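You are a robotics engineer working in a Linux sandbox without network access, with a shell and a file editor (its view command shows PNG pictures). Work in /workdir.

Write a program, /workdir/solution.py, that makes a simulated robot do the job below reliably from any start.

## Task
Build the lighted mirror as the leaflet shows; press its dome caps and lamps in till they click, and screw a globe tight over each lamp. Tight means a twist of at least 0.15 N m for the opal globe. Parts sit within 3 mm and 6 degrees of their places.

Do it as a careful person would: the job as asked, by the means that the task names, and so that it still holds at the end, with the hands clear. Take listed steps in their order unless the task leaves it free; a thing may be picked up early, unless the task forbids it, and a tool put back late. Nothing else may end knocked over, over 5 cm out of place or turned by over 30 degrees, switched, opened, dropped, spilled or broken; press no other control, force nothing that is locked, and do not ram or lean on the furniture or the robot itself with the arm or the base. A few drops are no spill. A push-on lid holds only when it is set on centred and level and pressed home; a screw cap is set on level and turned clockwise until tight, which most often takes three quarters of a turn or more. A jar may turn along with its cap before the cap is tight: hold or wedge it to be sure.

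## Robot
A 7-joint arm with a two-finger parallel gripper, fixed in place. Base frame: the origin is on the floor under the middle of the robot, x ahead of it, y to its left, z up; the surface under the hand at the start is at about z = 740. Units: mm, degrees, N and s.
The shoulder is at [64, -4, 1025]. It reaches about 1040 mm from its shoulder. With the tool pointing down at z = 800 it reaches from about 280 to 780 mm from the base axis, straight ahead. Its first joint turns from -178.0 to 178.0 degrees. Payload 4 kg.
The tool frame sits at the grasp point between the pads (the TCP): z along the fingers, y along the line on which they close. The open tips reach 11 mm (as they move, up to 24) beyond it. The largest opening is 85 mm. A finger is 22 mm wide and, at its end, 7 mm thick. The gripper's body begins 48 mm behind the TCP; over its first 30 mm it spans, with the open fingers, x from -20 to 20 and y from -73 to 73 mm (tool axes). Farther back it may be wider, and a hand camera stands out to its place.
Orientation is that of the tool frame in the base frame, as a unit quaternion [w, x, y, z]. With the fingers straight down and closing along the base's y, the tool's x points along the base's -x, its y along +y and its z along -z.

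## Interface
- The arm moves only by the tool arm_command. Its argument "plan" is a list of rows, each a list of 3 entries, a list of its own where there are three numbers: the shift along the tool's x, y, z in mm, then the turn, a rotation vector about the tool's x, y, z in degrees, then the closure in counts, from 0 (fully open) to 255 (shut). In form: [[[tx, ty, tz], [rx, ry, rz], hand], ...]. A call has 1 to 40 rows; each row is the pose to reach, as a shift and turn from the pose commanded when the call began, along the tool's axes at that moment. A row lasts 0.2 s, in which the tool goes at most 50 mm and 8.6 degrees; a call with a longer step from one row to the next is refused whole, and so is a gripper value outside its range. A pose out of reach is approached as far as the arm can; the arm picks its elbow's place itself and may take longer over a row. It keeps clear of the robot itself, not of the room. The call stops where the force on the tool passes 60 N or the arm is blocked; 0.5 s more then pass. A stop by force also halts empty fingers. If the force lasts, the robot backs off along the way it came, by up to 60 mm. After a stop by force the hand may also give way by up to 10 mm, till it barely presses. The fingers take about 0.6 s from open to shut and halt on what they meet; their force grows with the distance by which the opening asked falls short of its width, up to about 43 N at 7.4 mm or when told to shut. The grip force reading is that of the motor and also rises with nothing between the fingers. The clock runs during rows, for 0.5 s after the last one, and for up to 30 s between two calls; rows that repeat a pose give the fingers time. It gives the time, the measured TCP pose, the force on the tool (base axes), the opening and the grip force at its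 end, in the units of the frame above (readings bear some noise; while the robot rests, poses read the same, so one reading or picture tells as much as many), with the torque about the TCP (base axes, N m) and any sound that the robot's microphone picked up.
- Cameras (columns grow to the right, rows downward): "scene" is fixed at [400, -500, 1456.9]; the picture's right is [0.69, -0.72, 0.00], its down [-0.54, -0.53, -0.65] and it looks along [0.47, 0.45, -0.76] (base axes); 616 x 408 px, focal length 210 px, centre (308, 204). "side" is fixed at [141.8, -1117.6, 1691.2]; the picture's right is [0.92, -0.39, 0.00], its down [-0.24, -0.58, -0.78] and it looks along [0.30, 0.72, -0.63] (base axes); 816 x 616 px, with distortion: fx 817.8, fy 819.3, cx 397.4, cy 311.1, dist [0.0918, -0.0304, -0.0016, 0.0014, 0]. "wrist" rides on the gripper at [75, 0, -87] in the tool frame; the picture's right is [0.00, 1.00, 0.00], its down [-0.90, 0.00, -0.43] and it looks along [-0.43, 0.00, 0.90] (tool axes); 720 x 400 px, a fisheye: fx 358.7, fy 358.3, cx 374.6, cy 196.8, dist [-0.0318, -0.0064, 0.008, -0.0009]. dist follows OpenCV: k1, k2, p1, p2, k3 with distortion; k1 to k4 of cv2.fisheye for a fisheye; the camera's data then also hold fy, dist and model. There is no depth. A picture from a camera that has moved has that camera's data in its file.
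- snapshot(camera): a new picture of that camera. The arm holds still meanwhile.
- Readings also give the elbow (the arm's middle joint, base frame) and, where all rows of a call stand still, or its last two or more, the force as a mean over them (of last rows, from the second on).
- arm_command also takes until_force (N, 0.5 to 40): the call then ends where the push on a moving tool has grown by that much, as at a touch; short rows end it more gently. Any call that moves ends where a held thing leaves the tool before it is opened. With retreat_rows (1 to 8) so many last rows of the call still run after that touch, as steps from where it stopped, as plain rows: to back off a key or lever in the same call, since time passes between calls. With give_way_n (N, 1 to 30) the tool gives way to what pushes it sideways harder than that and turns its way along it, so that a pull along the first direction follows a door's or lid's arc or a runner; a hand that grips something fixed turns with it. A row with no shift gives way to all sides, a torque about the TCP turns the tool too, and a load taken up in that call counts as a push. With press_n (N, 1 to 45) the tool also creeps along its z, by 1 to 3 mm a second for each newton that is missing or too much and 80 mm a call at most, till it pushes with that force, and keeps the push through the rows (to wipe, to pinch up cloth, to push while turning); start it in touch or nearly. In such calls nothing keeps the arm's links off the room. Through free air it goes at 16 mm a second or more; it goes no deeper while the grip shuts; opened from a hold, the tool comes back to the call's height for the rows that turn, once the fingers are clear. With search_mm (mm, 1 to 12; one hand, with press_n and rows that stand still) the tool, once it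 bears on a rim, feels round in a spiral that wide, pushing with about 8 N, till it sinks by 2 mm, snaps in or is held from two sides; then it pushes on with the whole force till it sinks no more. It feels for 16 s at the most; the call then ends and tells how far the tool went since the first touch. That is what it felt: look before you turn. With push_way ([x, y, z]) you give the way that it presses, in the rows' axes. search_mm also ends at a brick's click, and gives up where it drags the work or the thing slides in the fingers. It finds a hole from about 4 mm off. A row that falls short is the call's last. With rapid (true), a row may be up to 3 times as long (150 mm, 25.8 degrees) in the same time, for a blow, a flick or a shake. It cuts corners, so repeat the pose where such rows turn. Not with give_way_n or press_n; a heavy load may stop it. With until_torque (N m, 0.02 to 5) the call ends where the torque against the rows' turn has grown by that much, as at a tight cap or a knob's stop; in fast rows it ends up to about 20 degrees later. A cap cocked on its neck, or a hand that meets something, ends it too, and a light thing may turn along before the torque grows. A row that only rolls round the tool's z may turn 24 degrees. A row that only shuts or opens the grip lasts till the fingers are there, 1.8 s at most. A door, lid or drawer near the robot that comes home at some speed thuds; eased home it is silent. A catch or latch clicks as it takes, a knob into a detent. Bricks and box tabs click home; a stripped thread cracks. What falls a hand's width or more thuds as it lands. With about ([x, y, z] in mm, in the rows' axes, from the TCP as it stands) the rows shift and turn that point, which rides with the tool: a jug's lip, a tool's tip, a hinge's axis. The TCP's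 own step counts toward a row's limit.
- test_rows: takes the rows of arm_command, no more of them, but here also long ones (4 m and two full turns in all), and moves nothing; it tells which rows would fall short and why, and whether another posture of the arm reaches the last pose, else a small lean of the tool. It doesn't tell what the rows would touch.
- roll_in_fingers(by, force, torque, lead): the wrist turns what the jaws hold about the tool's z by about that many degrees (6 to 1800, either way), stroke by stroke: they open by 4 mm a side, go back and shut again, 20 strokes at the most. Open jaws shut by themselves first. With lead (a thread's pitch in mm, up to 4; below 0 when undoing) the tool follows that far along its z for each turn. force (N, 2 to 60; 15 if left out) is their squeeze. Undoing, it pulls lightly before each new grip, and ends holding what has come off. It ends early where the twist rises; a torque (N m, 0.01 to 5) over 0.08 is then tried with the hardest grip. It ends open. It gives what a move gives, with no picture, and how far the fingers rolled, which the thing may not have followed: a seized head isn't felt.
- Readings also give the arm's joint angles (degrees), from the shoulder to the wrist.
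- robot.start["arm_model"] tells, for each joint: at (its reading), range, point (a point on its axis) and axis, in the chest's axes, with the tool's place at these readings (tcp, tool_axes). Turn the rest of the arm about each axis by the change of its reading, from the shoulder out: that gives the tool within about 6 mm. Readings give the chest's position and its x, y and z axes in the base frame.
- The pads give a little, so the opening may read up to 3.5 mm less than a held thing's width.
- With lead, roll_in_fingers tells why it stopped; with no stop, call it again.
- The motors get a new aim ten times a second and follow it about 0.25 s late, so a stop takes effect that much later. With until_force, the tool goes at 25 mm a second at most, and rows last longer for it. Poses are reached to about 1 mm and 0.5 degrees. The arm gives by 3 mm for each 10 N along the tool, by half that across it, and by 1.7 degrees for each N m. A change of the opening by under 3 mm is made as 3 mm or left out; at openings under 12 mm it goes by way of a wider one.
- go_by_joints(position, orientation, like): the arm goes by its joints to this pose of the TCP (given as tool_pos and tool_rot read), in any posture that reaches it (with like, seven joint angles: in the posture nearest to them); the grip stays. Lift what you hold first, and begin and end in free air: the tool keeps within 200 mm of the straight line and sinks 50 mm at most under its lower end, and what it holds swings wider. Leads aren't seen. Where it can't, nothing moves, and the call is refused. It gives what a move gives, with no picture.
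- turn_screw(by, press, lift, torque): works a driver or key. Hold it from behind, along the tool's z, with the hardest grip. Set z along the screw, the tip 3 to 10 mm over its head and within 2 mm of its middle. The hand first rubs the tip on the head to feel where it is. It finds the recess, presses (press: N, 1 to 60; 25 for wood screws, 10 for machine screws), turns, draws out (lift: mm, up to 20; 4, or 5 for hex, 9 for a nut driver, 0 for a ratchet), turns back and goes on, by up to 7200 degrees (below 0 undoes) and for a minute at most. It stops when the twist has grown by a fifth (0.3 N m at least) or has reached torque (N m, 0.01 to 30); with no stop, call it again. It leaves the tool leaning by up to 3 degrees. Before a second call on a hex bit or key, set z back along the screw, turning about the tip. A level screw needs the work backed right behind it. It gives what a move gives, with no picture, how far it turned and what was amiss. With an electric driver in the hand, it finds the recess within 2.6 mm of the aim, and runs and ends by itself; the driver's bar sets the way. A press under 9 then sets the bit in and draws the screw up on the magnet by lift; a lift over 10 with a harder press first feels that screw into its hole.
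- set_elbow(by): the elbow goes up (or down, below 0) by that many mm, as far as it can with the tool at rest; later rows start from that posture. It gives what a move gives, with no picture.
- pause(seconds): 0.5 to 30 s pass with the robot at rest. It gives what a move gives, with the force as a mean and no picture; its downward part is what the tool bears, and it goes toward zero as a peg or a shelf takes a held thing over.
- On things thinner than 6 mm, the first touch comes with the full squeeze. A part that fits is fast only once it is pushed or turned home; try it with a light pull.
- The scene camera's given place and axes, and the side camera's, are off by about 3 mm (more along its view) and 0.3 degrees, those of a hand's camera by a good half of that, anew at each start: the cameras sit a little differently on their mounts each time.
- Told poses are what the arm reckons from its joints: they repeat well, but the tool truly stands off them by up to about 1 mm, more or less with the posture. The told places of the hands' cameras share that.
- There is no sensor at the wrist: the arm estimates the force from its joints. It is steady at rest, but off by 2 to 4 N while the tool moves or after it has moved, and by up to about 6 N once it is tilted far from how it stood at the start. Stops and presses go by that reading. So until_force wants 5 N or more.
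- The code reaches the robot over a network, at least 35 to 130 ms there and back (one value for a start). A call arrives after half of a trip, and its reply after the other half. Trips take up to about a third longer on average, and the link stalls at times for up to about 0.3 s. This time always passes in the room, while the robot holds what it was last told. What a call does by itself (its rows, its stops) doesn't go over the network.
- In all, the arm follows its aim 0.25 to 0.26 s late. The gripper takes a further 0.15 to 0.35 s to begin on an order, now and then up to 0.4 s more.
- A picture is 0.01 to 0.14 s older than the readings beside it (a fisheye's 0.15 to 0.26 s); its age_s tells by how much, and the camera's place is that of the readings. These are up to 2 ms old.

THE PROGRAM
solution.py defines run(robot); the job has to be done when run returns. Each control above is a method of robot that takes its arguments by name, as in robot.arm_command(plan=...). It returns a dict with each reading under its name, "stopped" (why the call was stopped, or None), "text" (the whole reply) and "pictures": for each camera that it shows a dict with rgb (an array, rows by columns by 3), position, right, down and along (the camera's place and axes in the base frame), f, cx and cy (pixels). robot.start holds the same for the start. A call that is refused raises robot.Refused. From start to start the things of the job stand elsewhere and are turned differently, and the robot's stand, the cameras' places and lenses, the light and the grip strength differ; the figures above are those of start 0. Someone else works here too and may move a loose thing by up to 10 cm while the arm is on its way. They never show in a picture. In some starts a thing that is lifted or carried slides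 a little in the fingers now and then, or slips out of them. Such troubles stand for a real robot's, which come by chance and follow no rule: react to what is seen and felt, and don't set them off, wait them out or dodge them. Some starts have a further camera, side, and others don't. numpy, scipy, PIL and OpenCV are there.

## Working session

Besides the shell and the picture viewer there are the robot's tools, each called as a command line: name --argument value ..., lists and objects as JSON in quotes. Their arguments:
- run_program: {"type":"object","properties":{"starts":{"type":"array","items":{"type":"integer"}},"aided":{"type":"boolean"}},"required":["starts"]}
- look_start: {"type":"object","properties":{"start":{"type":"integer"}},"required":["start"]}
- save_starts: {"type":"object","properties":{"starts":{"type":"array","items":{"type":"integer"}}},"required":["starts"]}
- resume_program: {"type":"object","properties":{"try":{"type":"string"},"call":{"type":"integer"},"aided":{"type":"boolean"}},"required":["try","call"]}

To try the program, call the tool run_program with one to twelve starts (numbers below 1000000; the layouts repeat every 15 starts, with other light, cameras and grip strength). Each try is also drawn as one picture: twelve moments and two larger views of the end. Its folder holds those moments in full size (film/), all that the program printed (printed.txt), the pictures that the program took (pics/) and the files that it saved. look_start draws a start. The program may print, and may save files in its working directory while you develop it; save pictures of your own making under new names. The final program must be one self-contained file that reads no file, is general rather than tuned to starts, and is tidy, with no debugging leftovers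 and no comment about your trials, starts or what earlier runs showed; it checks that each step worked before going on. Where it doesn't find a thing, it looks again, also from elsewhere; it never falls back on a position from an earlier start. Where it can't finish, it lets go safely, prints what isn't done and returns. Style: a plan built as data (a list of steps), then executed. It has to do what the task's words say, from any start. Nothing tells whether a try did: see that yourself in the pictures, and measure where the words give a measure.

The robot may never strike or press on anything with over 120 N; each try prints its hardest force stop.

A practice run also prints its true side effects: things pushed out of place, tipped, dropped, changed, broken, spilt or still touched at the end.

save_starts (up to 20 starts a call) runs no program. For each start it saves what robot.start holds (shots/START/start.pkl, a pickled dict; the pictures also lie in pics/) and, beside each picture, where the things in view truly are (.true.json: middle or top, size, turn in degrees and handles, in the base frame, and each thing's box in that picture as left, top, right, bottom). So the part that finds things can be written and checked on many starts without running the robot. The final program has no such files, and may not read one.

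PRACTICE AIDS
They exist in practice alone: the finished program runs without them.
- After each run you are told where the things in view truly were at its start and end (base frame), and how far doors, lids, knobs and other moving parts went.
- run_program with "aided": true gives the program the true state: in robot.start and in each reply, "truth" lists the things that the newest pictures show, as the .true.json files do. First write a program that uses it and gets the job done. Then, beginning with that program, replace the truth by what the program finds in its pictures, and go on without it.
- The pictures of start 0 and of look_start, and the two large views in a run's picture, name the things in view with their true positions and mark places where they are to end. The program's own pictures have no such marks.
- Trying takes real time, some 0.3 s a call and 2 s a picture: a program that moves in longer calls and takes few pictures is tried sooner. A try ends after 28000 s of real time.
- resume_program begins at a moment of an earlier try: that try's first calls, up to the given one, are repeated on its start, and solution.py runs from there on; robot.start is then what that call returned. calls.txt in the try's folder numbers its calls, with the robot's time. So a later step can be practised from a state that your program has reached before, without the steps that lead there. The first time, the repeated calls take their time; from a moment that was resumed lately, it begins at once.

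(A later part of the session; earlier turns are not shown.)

run_program --starts '[0]' --aided true

```text
start 0: the program ran to its end; ended at 35 s after 30 calls; force stops 0; side effects: none; picture: runs/002_start0/film.png
truly, at the start (base frame, mm): mirror frame middle [619.0, -105.0, 757.0], turned -90.0 degrees; mirror pane middle [595.0, -370.0, 767.0], turned -90.0 degrees; dome cap middle [686.0, -543.0, 747.0], turned -87.0 degrees; dome cap middle [765.0, -417.0, 747.0], turned 152.0 degrees; dome cap middle [421.0, -501.0, 747.0], turned -66.0 degrees; dome cap middle [820.0, -344.0, 747.0], turned -104.0 degrees; capsule lamp middle [766.0, 193.0, 747.0], turned 166.0 degrees; capsule lamp middle [622.0, 338.0, 747.0], turned 171.0 degrees; capsule lamp middle [692.0, 329.0, 747.0], turned -45.0 degrees; capsule lamp middle [451.0, -26.0, 747.0], turned 151.0 degrees; capsule lamp middle [757.0, 244.0, 747.0], turned -69.0 degrees; capsule lamp middle [497.0, 313.0, 755.0], turned -33.0 degrees; opal globe middle [612.0, 272.0, 771.0], turned -90.0 degrees; opal globe middle [613.0, 198.0, 771.0], turned -90.0 degrees; opal globe middle [437.0, 80.0, 763.0], turned 170.0 degrees; opal globe middle [583.0, 119.0, 771.0], turned -146.0 degrees
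truly, at the end (base frame, mm): mirror frame middle [619.0, -105.0, 757.0], turned -90.0 degrees; mirror pane middle [595.0, -370.0, 767.0], turned -90.0 degrees; dome cap middle [686.0, -543.0, 747.0], turned -87.0 degrees; dome cap middle [765.0, -417.0, 747.0], turned 152.0 degrees; dome cap middle [421.0, -501.0, 747.0], turned -66.0 degrees; dome cap middle [820.0, -344.0, 747.0], turned -104.0 degrees; capsule lamp middle [766.0, 193.0, 747.0], turned 166.0 degrees; capsule lamp middle [622.0, 338.0, 747.0], turned 171.0 degrees; capsule lamp middle [692.0, 329.0, 747.0], turned -45.0 degrees; capsule lamp middle [451.0, -26.0, 747.0], turned 151.0 degrees; capsule lamp middle [757.0, 244.0, 747.0], turned -69.0 degrees; capsule lamp middle [497.0, 313.0, 755.0], turned -33.0 degrees; opal globe middle [612.0, 272.0, 771.0], turned -90.0 degrees; opal globe middle [613.0, 198.0, 771.0], turned -90.0 degrees; opal globe middle [437.0, 80.0, 763.0], turned 170.0 degrees; opal globe middle [583.0, 119.0, 771.0], turned -146.0 degrees
one None
6 arm_command {} 3 1.1s [] 8.1 [570.9, 3.7, 828.8] [0.6, 0.9, 1.3] [0.0, 0.07, 0.16] 85.1 0.1 None None
7 snapshot {'camera': 'wrist'} 0 1.0s ['wrist'] None None None None None None None None
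8 arm_command {} 6 1.2s [] 10.3 [533.5, 5.0, 819.6] [2.0, 0.9, 0.1] [-0.05, 0.14, 0.01] 85.1 0.1 None None
9 snapshot {'camera': 'wrist'} 0 1.1s ['wrist'] None None None None None None None None
10 arm_command {} 2 1.1s [] 12.5 [534.1, -48.9, 818.5] [0.0, 0.2, 0.2] [0.07, -0.09, 0.08] 85.1 0.1 None None
11 snapshot {'camera': 'wrist'} 0 1.2s ['wrist'] None None None None None None None None
12 arm_command {} 8 2.3s [] 16.5 [596.2, -268.1, 887.7] [2.3, 0.7, 0.0] [-0.02, 0.25, 0.06] 85.1 0.0 None None
13 snapshot {'camera': 'wrist'} 0 1.2s ['wrist'] None None None None None None None None
14 arm_command {} 4 0.9s [] 18.3 [517.6, -370.3, 854.3] [0.6, 2.0, 1.2] [-0.08, 0.07, 0.03] 85.1 0.1 None None
15 snapshot {'camera': 'wrist'} 0 1.0s ['wrist'] None None None None None None None None
16 arm_command {} 6 0.8s [] 19.7 [506.9, -389.6, 846.3] [0.1, 2.2, 1.4] [-0.19, 0.06, -0.03] 85.1 0.0 None None
17 snapshot {'camera': 'wrist'} 0 0.9s ['wrist'] None None None None None None None None
18 arm_command {} 4 0.5s [] 20.7 [505.7, -390.4, 845.5] [0.0, 0.8, 0.2] [0.06, 0.02, 0.04] 85.1 0.0 None None
19 snapshot {'camera': 'wrist'} 0 0.9s ['wrist'] None None None None None None None None
20 arm_command {} 5 1.0s [] 22.4 [449.7, -250.2, 950.3] [-0.5, -0.5, 0.6] [0.19, -0.1, 0.14] 85.1 0.1 None None
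21 arm_command {} 6 1.1s [] 24.4 [482.2, -24.4, 806.8] [0.7, 1.6, 1.2] [-0.01, -0.02, 0.26] 85.1 0.0 None None
22 snapshot {'camera': 'wrist'} 0 1.4s ['wrist'] None None None None None None None None
23 arm_command {} 5 1.0s [] 26.3 [448.0, -26.8, 804.7] [1.2, 0.7, 2.2] [0.2, 0.17, -0.02] 85.1 0.1 None None
24 snapshot {'camera': 'wrist'} 0 1.0s ['wrist'] None None None None None None None None
25 arm_command {} 8 2.0s [] 29.6 [613.7, 180.9, 937.4] [0.7, 0.1, 0.2] [0.02, 0.06, 0.14] 85.1 0.2 None None
26 snapshot {'camera': 'wrist'} 0 1.3s ['wrist'] None None None None None None None None
27 arm_command {} 4 1.2s [] 32.0 [504.8, 279.0, 834.0] [0.7, 0.0, 2.2] [0.13, 0.09, 0.07] 85.1 0.0 None None
28 snapshot {'camera': 'wrist'} 0 1.2s ['wrist'] None None None None None None None None
29 arm_command {} 4 1.6s [] 34.6 [630.2, 335.5, 830.4] [2.0, -1.9, 0.3] [0.27, 0.21, 0.01] 85.1 0.1 None None
30 snapshot {'camera': 'wrist'} 0 1.2s ['wrist'] None None None None None None None None
```

```bash
cd /workdir; ls -R runs | head -70; cut -c1-400 runs/002_start0/printed.txt | head -40; head -8 runs/002_start0/calls.txt | cut -c1-300
```

```text
runs:
002_start0

runs/002_start0:
calls.txt
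cap.pkl
cap_t.pkl
film
film.png
frame_far.pkl
frame_mid.pkl
lamp.pkl
lamp2.pkl
lamp_t.pkl
pane.pkl
pane_t.pkl
pics
pin_t.pkl
printed.txt
sock.pkl
sock_t.pkl
solution.py
tray.pkl
tray_t.pkl

runs/002_start0/film:
00_0s.png
01_6s.png
02_6s.png
03_12s.png
04_18s.png
05_18s.png
06_24s.png
07_24s.png
08_30s.png
09_35s.png
10_35s.png
11_35s.png

runs/002_start0/pics:
000_scene.json
000_scene.png
000_side.json
000_side.png
000_wrist.json
000_wrist.png
003_wrist.json
003_wrist.png
006_wrist.json
006_wrist.png
008_wrist.json
008_wrist.png
010_wrist.json
010_wrist.png
013_wrist.json
013_wrist.png
015_wrist.json
015_wrist.png
018_wrist.json
018_wrist.png
020_wrist.json
020_wrist.png
022_wrist.json
022_wrist.png
026_wrist.json
026_wrist.png
028_wrist.json
028_wrist.png
031_wrist.json
031_wrist.png
1 arm_command {} 9 1.6s [] 2.9 [480.5, 0.0, 1050.0] [-0.2, 1.4, 1.7] [-0.18, -0.06, 0.04] 85.1 0.0 None None
time: 2.9
tool_pos: [480.5, 0.0, 1050.0]
tool_rot: [-0.001, 0.0, 1.0, 0.0]
force: [-0.2, 1.4, 1.7]
wrist_torque: [-0.18, -0.06, 0.04]
width: 85.1
gripper_force: 0.0
joint angles: [-13.1, 16.8, -17.5, 86.6, 5.1, 77.4, 175.2]
elbow: [176.2, -33.0, 1428.1]
joints allow a turn about the tool's z of: [360.0, 0.0]
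chest position: [-0.2, 0.0, 1024.8]
chest axes: [[1.0, -0.0001, 0.0], [0.0001, 1.0, 0.0], [0.0, 0.0, 1.0]]
dict_keys(['stopped', 'text', 'time', 'tool_pos', 'tool_rot', 'force', 'wrist_torque', 'width', 'gripper_force', 'joint angles', 'elbow', "joints allow a turn about the tool's z of", 'chest position', 'chest axes', 'truth', 'pictures'])
2 arm_command {} 5 1.1s [] 4.6 [610.6, -81.9, 993.8] [0.8, -0.4, 2.1] [0.16, 0.08, 0.04] 85.1 0.1 None None
3 snapshot {'camera': 'wrist'} 0 1.3s ['wrist'] None None None None None None None None
taken
dict_keys(['stopped', 'text', 'taken', 'truth', 'pictures'])
4 arm_command {} 3 0.7s [] 6.0 [590.4, -104.7, 870.1] [2.3, -0.8, 2.1] [0.24, 0.15, 0.09] 85.1 0.0 None None
5 snapshot {'camera': 'wrist'} 0 1.1s ['wrist'] None None None None None None None None
6 arm_command {} 3 1.1s [] 8.1 [570.9, 3.7, 828.8] [0.6, 0.9, 1.3] [0.0, 0.07, 0.16] 85.1 0.1 None None
7 snapshot {'camera': 'wrist'} 0 1.0s ['wrist'] None None None None None None None None
8 arm_command {} 6 1.2s [] 10.3 [533.5, 5.0, 819.6] [2.0, 0.9, 0.1] [-0.05, 0.14, 0.01] 85.1 0.1 None None
9 snapshot {'camera': 'wrist'} 0 1.1s ['wrist'] None None None None None None None None
10 arm_command {} 2 1.1s [] 12.5 [534.1, -48.9, 818.5] [0.0, 0.2, 0.2] [0.07, -0.09, 0.08] 85.1 0.1 None None
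11 snapshot {'camera': 'wrist'} 0 1.2s ['wrist'] None None None None None None None None
12 arm_command {} 8 2.3s [] 16.5 [596.2, -268.1, 887.7] [2.3, 0.7, 0.0] [-0.02, 0.25, 0.06] 85.1 0.0 None None
13 snapshot {'camera': 'wrist'} 0 1.2s ['wrist'] None None None None None None None None
14 arm_command {} 4 0.9s [] 18.3 [517.6, -370.3, 854.3] [0.6, 2.0, 1.2] [-0.08, 0.07, 0.03] 85.1 0.1 None None
15 snapshot {'camera': 'wrist'} 0 1.0s ['wrist'] None None None None None None None None
16 arm_command {} 6 0.8s [] 19.7 [506.9, -389.6, 846.3] [0.1, 2.2, 1.4] [-0.19, 0.06, -0.03] 85.1 0.0 None None
17 snapshot {'camera': 'wrist'} 0 0.9s ['wrist'] None None None None None None None None
18 arm_command {} 4 0.5s [] 20.7 [505.7, -390.4, 845.5] [0.0, 0.8, 0.2] [0.06, 0.02, 0.04] 85.1 0.0 None None
19 snapshot {'camera': 'wrist'} 0 0.9s ['wrist'] None None None None None None None None
20 arm_command {} 5 1.0s [] 22.4 [449.7, -250.2, 950.3] [-0.5, -0.5, 0.6] [0.19, -0.1, 0.14] 85.1 0.1 None None
21 arm_command {} 6 1.1s [] 24.4 [482.2, -24.4, 806.8] [0.7, 1.6, 1.2] [-0.01, -0.02, 0.26] 85.1 0.0 None None
22 snapshot {'camera': 'wrist'} 0 1.4s ['wrist'] None None None None None None None None
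23 arm_command {} 5 1.0s [] 26.3 [448.0, -26.8, 804.7] [1.2, 0.7, 2.2] [0.2, 0.17, -0.02] 85.1 0.1 None None
24 snapshot {'camera': 'wrist'} 0 1.0s ['wrist'] None None None None None None None None
25 arm_command {} 8 2.0s [] 29.6 [613.7, 180.9, 937.4] [0.7, 0.1, 0.2] [0.02, 0.06, 0.14] 85.1 0.2 None None
1 2.9 s arm_command
2 4.6 s arm_command
3 4.8 s snapshot
4 6.0 s arm_command
5 6.1 s snapshot
6 8.1 s arm_command
7 8.2 s snapshot
8 10.3 s arm_command
```

```bash
cd /workdir; cat > t/show.py <<'E'
import sys,pickle,cv2,numpy as np
def load(f):
    o=pickle.load(open(f,'rb')); 
    p=o['pictures']['wrist'] if 'pictures' in o else o
    return p
def sheet(ims,cols,out,scale=1):
    h=max(i.shape[0] for i in ims); w=max(i.shape[1] for i in ims)
    ims=[np.pad(i if i.ndim==3 else np.dstack([i]*3),((0,h-i.shape[0]),(0,w-i.shape[1]),(0,0))) for i in ims]
    while len(ims)%cols: ims.append(np.zeros_like(ims[0]))
    s=np.vstack([np.hstack(ims[k:k+cols]) for k in range(0,len(ims),cols)])
    if scale!=1: s=cv2.resize(s,None,fx=scale,fy=scale,interpolation=cv2.INTER_CUBIC)
    cv2.imwrite(out,s[:,:,::-1])
if __name__=='__main__':
    d=sys.argv[1]; sheet([load(f'{d}/{n}.pkl')['rgb'] for n in sys.argv[2:]],2,'v/a.png')
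E
python3 t/show.py runs/002_start0 frame_far frame_mid sock sock_t pin_t pane pane_t lamp tray tray_t
```

```text
(no output)
```

View /workdir/v/a.png

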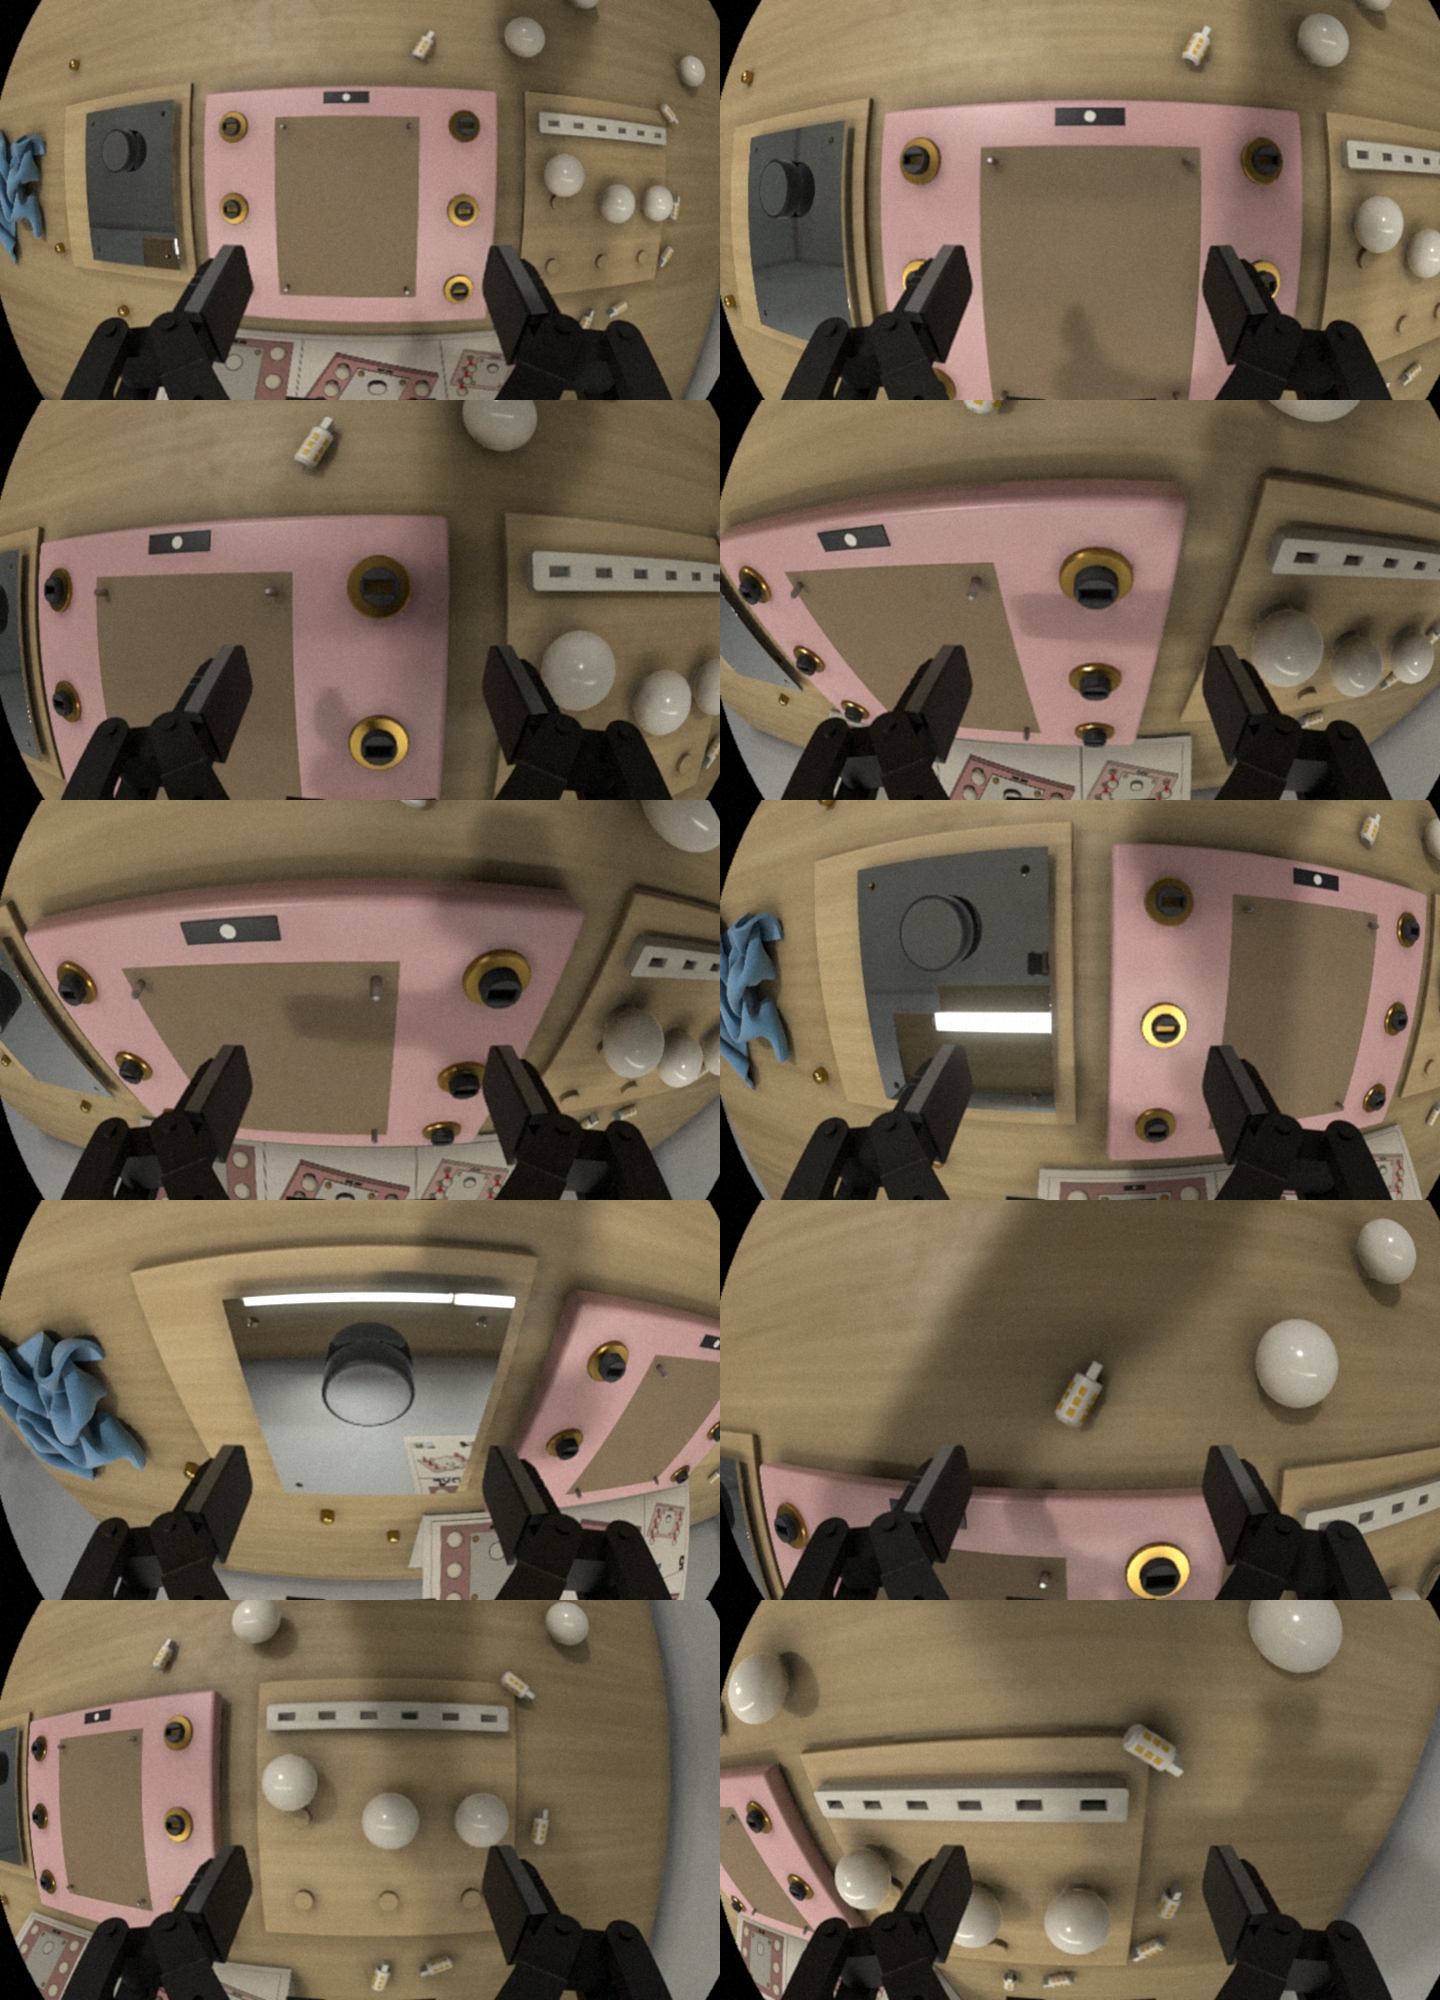

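```bash
cd /workdir; cat > t/z.py <<'E'
import sys; sys.path.insert(0,'t')
from show import *
d='runs/002_start0/'
def crop(n,x,y,r=45):
    im=load(d+n+'.pkl')['rgb']; im=np.pad(im,((r,r),(r,r),(0,0)))
    return cv2.resize(im[y:y+2*r,x:x+2*r],(360,360),interpolation=cv2.INTER_CUBIC)
sheet([crop('sock',379,186),crop('sock',379,343),crop('sock_t',376,180),crop('pin_t',376,187,25),crop('lamp',360,195),crop('lamp_t',374,195),crop('tray_t',433,150),crop('lamp2',360,200),crop('pane',305,70,30),crop('pane',220,132,60),crop('pane_t',368,175,70),crop('sock',575,172,50)],4,'v/a.png')
E
python3 t/z.py
```

```text
(no output)
```

View /workdir/v/a.png

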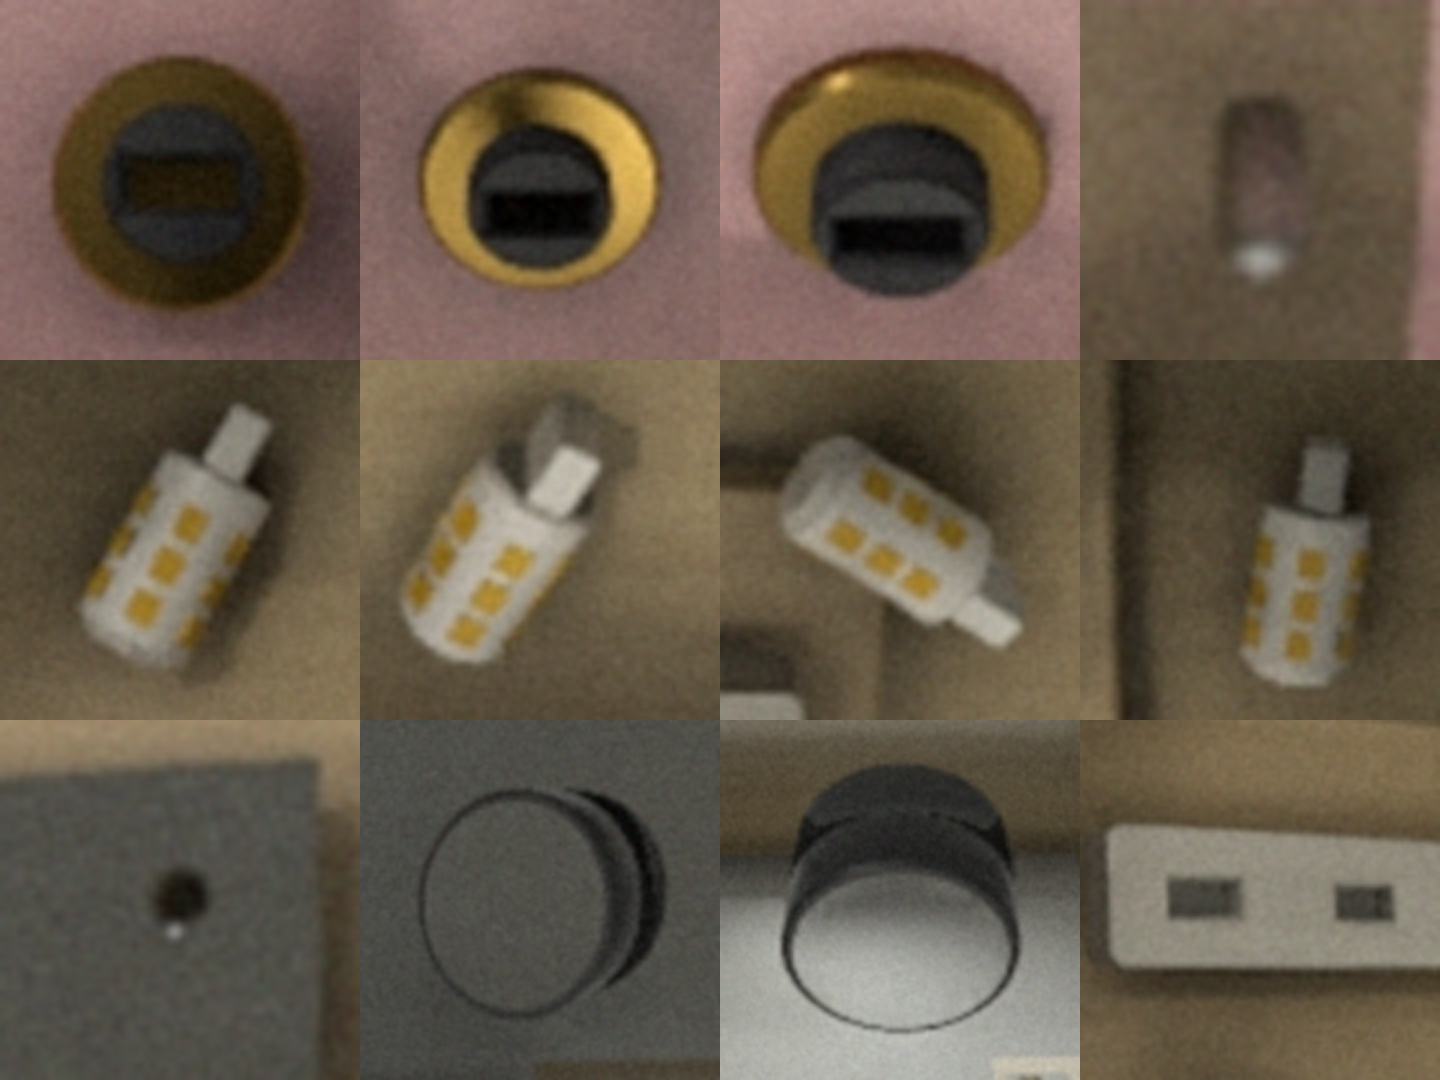

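```bash
cd /workdir
cat > t/cam.py <<'E'
import numpy as np, cv2
class Cam:
    def __init__(s,p):
        s.rgb=p['rgb']; s.o=np.array(p['position'],float)
        M=np.array([p['right'],p['down'],p['along']],float); u,_,vt=np.linalg.svd(M); s.M=u@vt
        s.fx=p['f']; s.fy=p.get('fy',p['f']); s.cx=p['cx']; s.cy=p['cy']; s.k=p.get('dist'); s.model=p.get('model')
    def proj(s,P):
        c=(np.asarray(P,float)-s.o)@s.M.T
        x,y,z=c[...,0],c[...,1],c[...,2]
        if s.model=='fisheye':
            r=np.hypot(x,y)+1e-9; t=np.arctan2(r,z); k=s.k; t2=t*t
            g=t*(1+t2*(k[0]+t2*(k[1]+t2*(k[2]+t2*k[3]))))/r
            x,y=x*g,y*g
        else:
            x,y=x/z,y/z
            if s.model=='radial':
                k=s.k; r2=x*x+y*y; g=1+r2*(k[0]+r2*(k[1]+r2*k[4]))
                x,y=x*g+2*k[2]*x*y+k[3]*(r2+2*x*x), y*g+k[2]*(r2+2*y*y)+2*k[3]*x*y
        return np.stack([s.fx*x+s.cx,s.fy*y+s.cy],-1)
    def ray(s,uv):
        uv=np.asarray(uv,float); x=(uv[...,0]-s.cx)/s.fx; y=(uv[...,1]-s.cy)/s.fy
        if s.model=='fisheye':
            r=np.hypot(x,y)+1e-9; t=r.copy(); k=s.k
            for _ in range(8):
                t2=t*t; t=r/(1+t2*(k[0]+t2*(k[1]+t2*(k[2]+t2*k[3]))))
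            d=np.stack([x/r*np.sin(t),y/r*np.sin(t),np.cos(t)],-1)
        else:
            if s.model=='radial':
                q=cv2.undistortPoints(uv.reshape(-1,1,2),np.array([[s.fx,0,s.cx],[0,s.fy,s.cy],[0,0,1]]),np.array(s.k,float)).reshape(uv.shape); x,y=q[...,0],q[...,1]
            d=np.stack([x,y,np.ones_like(x)],-1); d/=np.linalg.norm(d,axis=-1,keepdims=True)
        return d@s.M
    def onz(s,uv,z):
        d=s.ray(uv); return s.o+d*((z-s.o[2])/d[...,2])[...,None]
    def ortho(s,c,z,hw,hh,res):
        # picture up = +x, right = -y
        v,u=np.mgrid[-hh:hh:res,-hw:hw:res]
        P=np.stack([c[0]-v,c[1]-u,np.full_like(u,z,dtype=float)],-1)
        m=s.proj(P).astype(np.float32)
        return cv2.remap(s.rgb,m[...,0],m[...,1],cv2.INTER_CUBIC)
def tri(cams,uvs):
    A=np.zeros((3,3)); b=np.zeros(3)
    for c,uv in zip(cams,uvs):
        d=c.ray(uv); Q=np.eye(3)-np.outer(d,d); A+=Q; b+=Q@c.o
    return np.linalg.solve(A,b)
E
cat > t/m1.py <<'E'
import sys; sys.path.insert(0,'t')
from show import *; from cam import *
d='runs/002_start0/'
C={n:Cam(load(d+n+'.pkl')) for n in 'frame_far frame_mid sock sock_t pin_t pane pane_t tray tray_t lamp'.split()}
np.set_printoptions(precision=1,suppress=True)
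print('switch',tri([C['frame_far'],C['frame_mid'],C['sock'],C['sock_t'],C['pin_t'],C['pane']],[(346,97),(370,116),(177,142),(131,140),(228,131),(597,80)]))
print('inner c',tri([C['frame_far'],C['frame_mid'],C['sock'],C['sock_t'],C['pin_t']],[(419,116),(479,147),(292,172),(276,162),(400,162)]))
print('inner c',tri([C['frame_far'],C['frame_mid'],C['sock'],C['sock_t'],C['pin_t']],[(276,116),(261,146),(96,177),(65,172),(122,168)]))
print('pin',tri([C['frame_far'],C['sock'],C['sock_t'],C['pin_t']],[(409,125),(269,191),(252,196),(376,195)]))
print('sock',tri([C['sock'],C['sock_t'],C['pin_t']],[(379.5,186),(376,194),(501,191)]))
print('sock2',tri([C['sock'],C['sock_t'],C['pin_t']],[(379,351),(375,290),(464,288)]))
o=C['frame_far'].ortho((619,-105),760,170,130,0.25)
cv2.imwrite('v/a.png',o[:,:,::-1])
# arm geometry
s=pickle.load(open('shots/6/start.pkl','rb')); c=Cam(s['pictures']['side']); p=np.array(s['tool_pos'])
x,z=np.meshgrid(np.arange(-140,140,.4),np.arange(200,-40,-.4)); P=p+np.stack([x,0*x,z],-1); m=c.proj(P).astype(np.float32)
o=cv2.remap(c.rgb,m[...,0],m[...,1],cv2.INTER_CUBIC); o=(255*(o/255.)**.6).astype(np.uint8)
for k in range(0,700,50): cv2.line(o,(k,0),(k,600),(255,255,0),1)
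for k in range(0,600,50): cv2.line(o,(0,k),(700,k),(255,255,0),1)
cv2.imwrite('v/b.png',o[:,:,::-1])
E
python3 t/m1.py
```

```text
switch [ 509.7 -108.9  763. ]
inner c [527.9 -39.1 761.8]
inner c [ 527.1 -177.9  762.7]
pin [537.7 -49.2 771.8]
sock [535.6   4.9 772.6]
sock2 [619.3   4.7 769.8]
```

View /workdir/v/a.png

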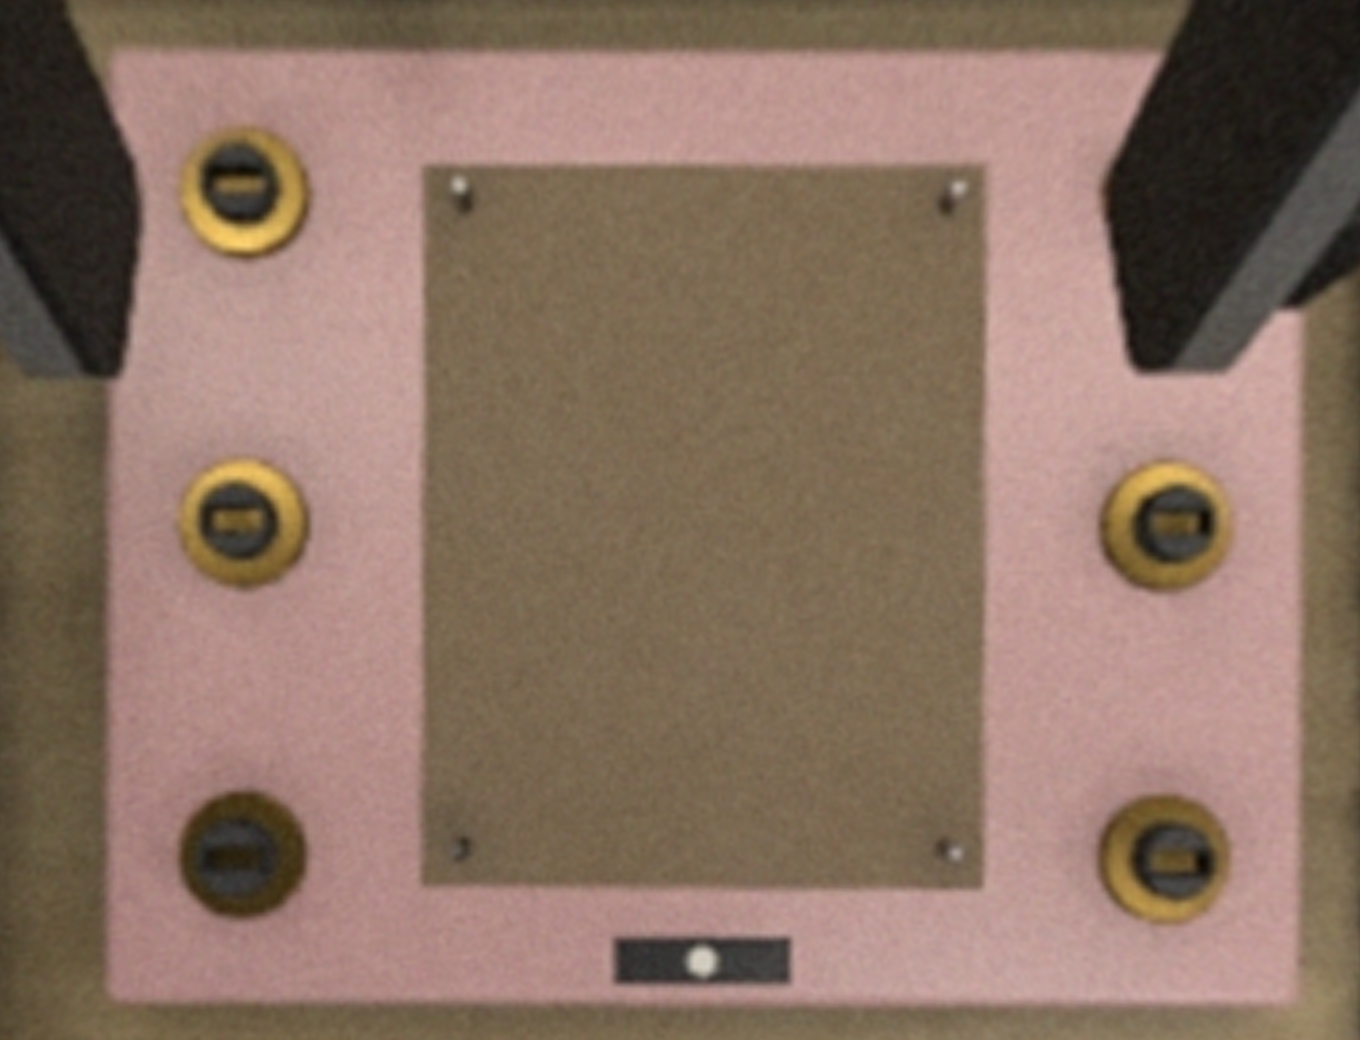

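View /workdir/v/b.png

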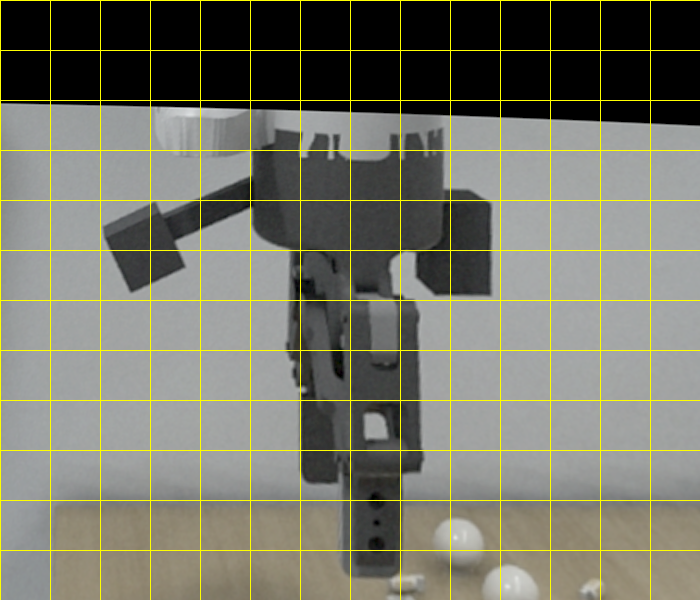

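```bash
cd /workdir; cat > t/m2.py <<'E'
import sys; sys.path.insert(0,'t')
from show import *; from cam import *
d='runs/002_start0/'
C={n:Cam(load(d+n+'.pkl')) for n in 'frame_far frame_mid sock sock_t pin_t pane pane_t tray tray_t lamp lamp_t lamp2'.split()}
def grid(o,st):
    o=(255*(o/255.)**.7).astype(np.uint8)
    for k in range(0,o.shape[1],st): 
        for j in range(0,o.shape[0],st): cv2.drawMarker(o,(k,j),(255,0,0),cv2.MARKER_CROSS,5)
    return o
sheet([grid(C['pane'].ortho((595,-370),760,100,110,0.4),25),grid(C['pane'].ortho((595,-370),778,100,110,0.4),25),grid(C['lamp'].ortho((451,-26),749,25,27.5,0.1),50),grid(C['sock'].ortho((536,10),774,25,27.5,0.1),50),grid(C['tray'].ortho((600,200),748,150,165,0.6),50),grid(C['lamp2'].ortho((622,338),749,25,27.5,0.1),50)],3,'v/a.png')
E
python3 t/m2.py; python3 - <<'E'
import pickle,numpy as np
for i in (1,4,5,7):
    s=pickle.load(open(f'/workdir/shots/{i}/start.pkl','rb')); print(s['tool_pos'],s['joint angles'],s['elbow'],s['arm_model']['point'],s['arm_model']['tcp'])
E
```

```text
[459.3, -52.7, 1020.4] [-138.7, -41.4, -87.2, 93.0, -41.3, 89.5, -127.1] [265.1, 195.0, 1336.0] [[60.0, 0.0, -128.4], [56.5, 4.0, 0.0], [156.7, 100.5, 157.9], [265.0, 195.1, 311.6], [394.8, 32.0, 305.8], [458.9, -52.3, 305.0], [459.3, -52.3, 137.5]] [459.5, -52.4, -4.5]
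[478.8, -257.2, 1002.5] [-14.7, 27.9, 27.3, 80.3, -12.9, 74.9, -137.4] [251.0, -57.0, 1394.9] [[60.0, 0.0, -128.4], [58.6, -5.2, 0.0], [152.2, -36.3, 185.9], [251.3, -56.5, 370.5], [403.3, -187.9, 314.8], [478.7, -257.0, 287.2], [478.9, -256.9, 119.7]] [478.9, -256.9, -22.3]
[241.3, -386.6, 1054.5] [-62.1, 16.4, 4.0, 85.5, -1.2, 78.2, -113.8] [111.1, -108.0, 1427.8] [[60.0, 0.0, -128.4], [55.2, -2.5, 0.0], [77.3, -57.9, 201.9], [110.8, -107.7, 403.6], [199.0, -291.8, 360.8], [241.0, -386.5, 339.1], [241.2, -386.5, 171.7]] [241.3, -386.5, 29.6]
[515.7, 171.8, 1000.9] [-1.4, 30.8, -36.5, 79.8, 18.4, 75.3, 144.2] [272.1, -11.9, 1388.1] [[60.0, 0.0, -128.4], [59.9, -5.4, 0.0], [167.4, -14.3, 180.7], [272.0, -11.7, 363.3], [432.3, 111.7, 312.5], [515.2, 171.8, 285.7], [515.3, 172.0, 118.3]] [515.5, 172.0, -23.8]
```

View /workdir/v/a.png

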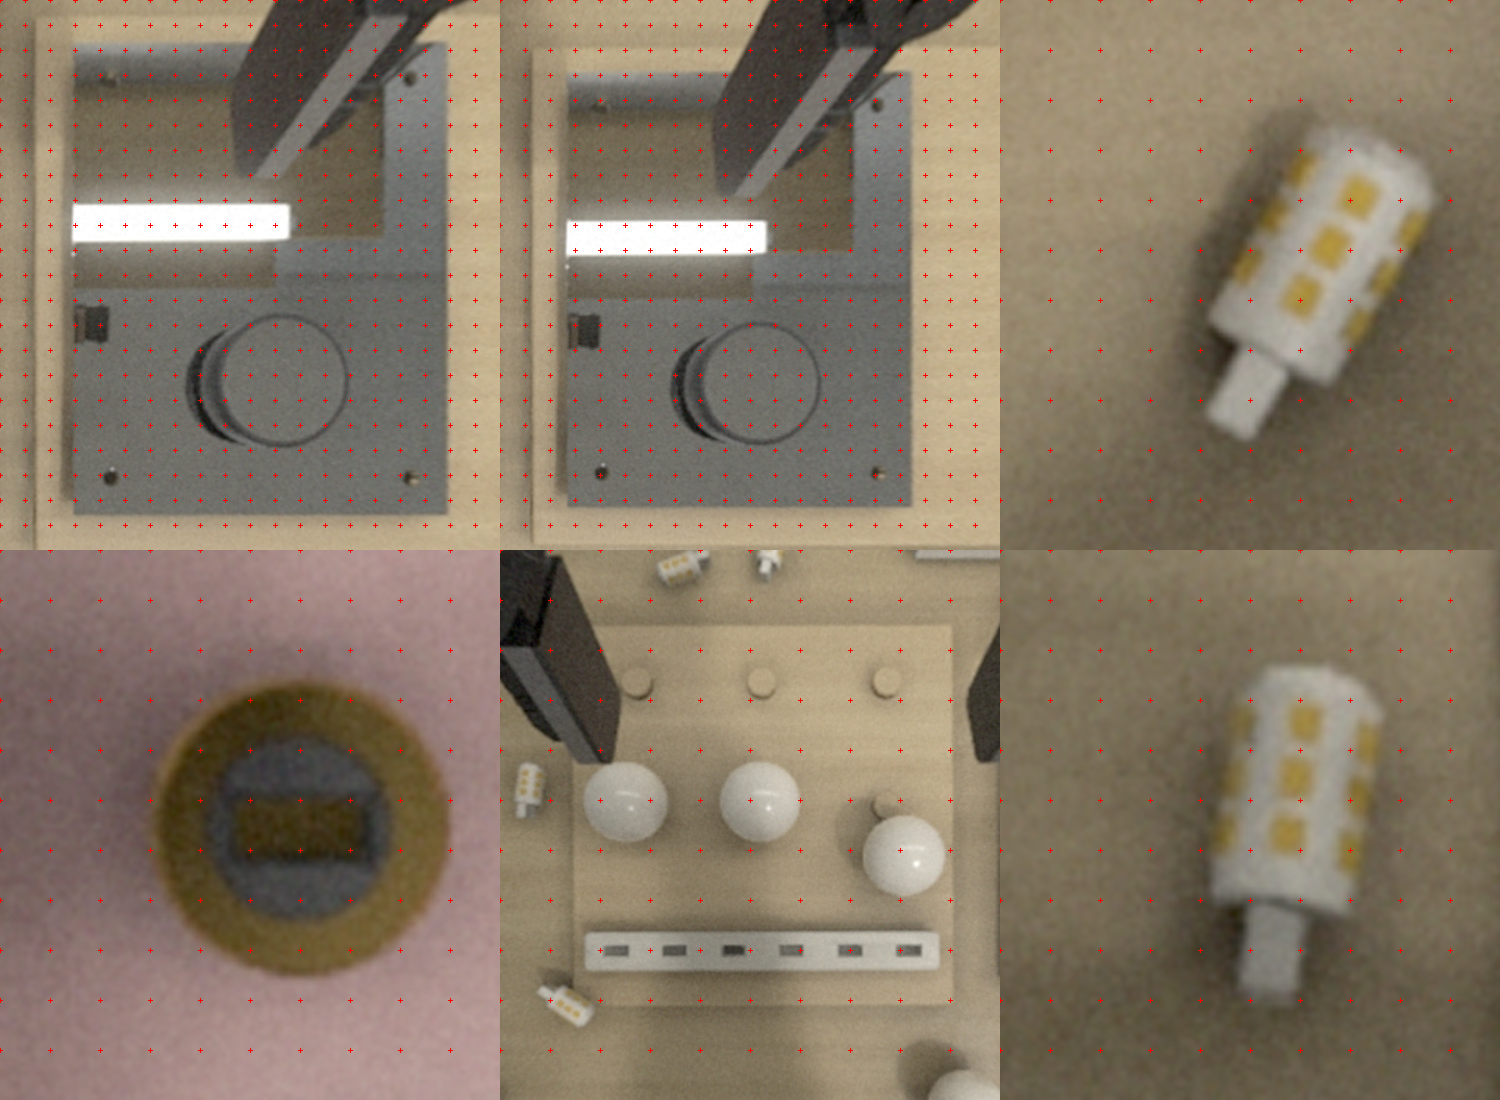

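```bash
cd /workdir
cat > t/base.py <<'E'
import math, pickle, time
import numpy as np, cv2
from scipy.spatial.transform import Rotation as Rot
np.set_printoptions(precision=2,suppress=True)
def qR(q): return Rot.from_quat([q[1],q[2],q[3],q[0]]).as_matrix()
def Rq(R):
    q=Rot.from_matrix(R).as_quat(); return [float(q[3]),float(q[0]),float(q[1]),float(q[2])]
def Rz(a): return Rot.from_euler('z',a,degrees=True).as_matrix()
def Ry(a): return Rot.from_euler('y',a,degrees=True).as_matrix()
def Rx(a): return Rot.from_euler('x',a,degrees=True).as_matrix()
def V(*a): return np.array(a,float)
def H(psi,tilt=0): # tilt>0: camera up, fingers point toward heading
    return Rz(psi)@Ry(-tilt)@np.diag([1.,-1,-1])
class Arm:
    def __init__(s,robot):
        s.r=robot; s.last=robot.start; s.hand=0; s.n=0
    @property
    def p(s): return np.array(s.last['tool_pos'],float)
    @property
    def R(s): return qR(s.last['tool_rot'])
    def call(s,name,**k):
        o=getattr(s.r,name)(**k)
        if 'tool_pos' in o: s.last=o
        s.n+=1
        std=('time','tool_pos','tool_rot','force','wrist_torque','width','gripper_force','joint angles','elbow','chest','joints allow')
        extra=[l for l in o['text'].split('\n') if not l.startswith(std)]
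        if name!='snapshot': print(s.n,name[:4],{a:b for a,b in k.items() if a not in('plan','position','orientation','like')},len(k.get('plan',[])),o.get('time'),o.get('tool_pos'),'F',o.get('force'),'T',o.get('wrist_torque'),'w',o.get('width'),o.get('gripper_force'),extra)
        return o
    def rows(s,p,R,step=45,deg=8,hand=None,hold=0):
        if hand is not None: s.hand=hand
        d=s.R.T@(np.array(p,float)-s.p); rv=np.degrees(Rot.from_matrix(s.R.T@R).as_rotvec())
        n=max(1,math.ceil(np.linalg.norm(d)/step),math.ceil(np.linalg.norm(rv)/deg))
        rows=[[list(d*i/n),list(rv*i/n),s.hand] for i in range(1,n+1)]
        return rows+[rows[-1]]*hold
    def move(s,p,R=None,step=45,deg=8,hand=None,hold=0,**k):
        return s.call('arm_command',plan=s.rows(p,s.R if R is None else R,step,deg,hand,hold),**k)
    def fine(s,p,R,n=1):
        s.move(p,R,hold=1)
        for _ in range(n): s.move(p,R,hold=1)
        print('   err',s.p-p,np.degrees(Rot.from_matrix(s.R@R.T).as_rotvec()),s.last['joint angles'])
    def rel(s,d,**k): return s.move(s.p+np.array(d,float),None,**k)
    def still(s,n,**k): return s.call('arm_command',plan=[[[0,0,0],[0,0,0],s.hand]]*n,**k)
    def grip(s,c,n=1):
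        s.hand=c; return s.still(n)
    def snap(s,name,cam='wrist'):
        o=s.call('snapshot',camera=cam); o['state']={k:v for k,v in s.last.items() if k!='pictures'}
        pickle.dump(o,open(name+'.pkl','wb'))
        return o
    def truth(s,name):
        print('   truth',[(t['centre'],t['yaw'],t['tilt']) for t in s.last.get('truth',[]) if name in t['name']])
    def home(s,p=(500,0,1000),psi=0):
        return s.call('go_by_joints',position=list(p),orientation=Rq(H(psi)),like=[0,20,0,90,0,70,psi])
    def look(s,pt,dist,psi=0,tilt=25.5):
        R=H(psi,tilt)
        cam=np.array(pt,float)-dist*(R@np.array([-.43,0,.903]))
        return s.move(cam-R@np.array([75,0,-87.]),R,hold=1)
def cnt(w): return int(round(np.clip((85-w)/85*227,0,255)))
E
cat > t/e2.py <<'E'
def run(robot):
    a=Arm(robot)
    a.home((500,-100,1000),0); print(a.last['joint angles'])
    for c in (50,100,150,180,200,220,0): a.grip(c); a.snap('g%d'%c)
    a.move([555,-370,900],H(90),hand=cnt(70))
    a.fine([555,-370,815],H(90),2); a.snap('p0')
    a.fine([555,-370,783],H(90)); a.snap('p1')
    a.grip(255); a.snap('p2')
    a.rel([0,0,50],step=15,hold=2); a.snap('p3'); a.snap('p3s','side')
    a.move([579,-105,835],H(90),step=30)
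    a.fine([579,-105,805],H(90)); a.snap('p4')
    a.rel([0,0,-25],step=2,until_force=6); a.snap('p5'); a.still(3)
    a.grip(cnt(70)); a.rel([0,0,80]); a.snap('p6'); print(a.snap('p6s','side')['truth'][:2])
    # cap
    a.move([421,-501,860],H(0),hand=cnt(35))
    a.fine([421,-501,790],H(0)); a.snap('c0')
    a.rel([0,0,-40],step=3,until_force=6); a.still(3)
    a.rel([0,0,6]); a.snap('c1'); a.grip(255); a.snap('c2')
    a.rel([0,0,80]); a.move([539,-165,840],H(0))
    a.fine([539,-165,803],H(0)); a.snap('c3')
    a.rel([0,0,-25],step=1.5,until_force=6); a.still(3); a.snap('c4')
    a.still(10,press_n=25,search_mm=4); a.still(3); a.snap('c5')
    a.grip(cnt(35)); a.rel([0,0,40]); a.snap('c6'); print(a.snap('c6s','side')['truth'][:6])
E
cat t/base.py t/e2.py > solution.py
```

```text
(no output)
```

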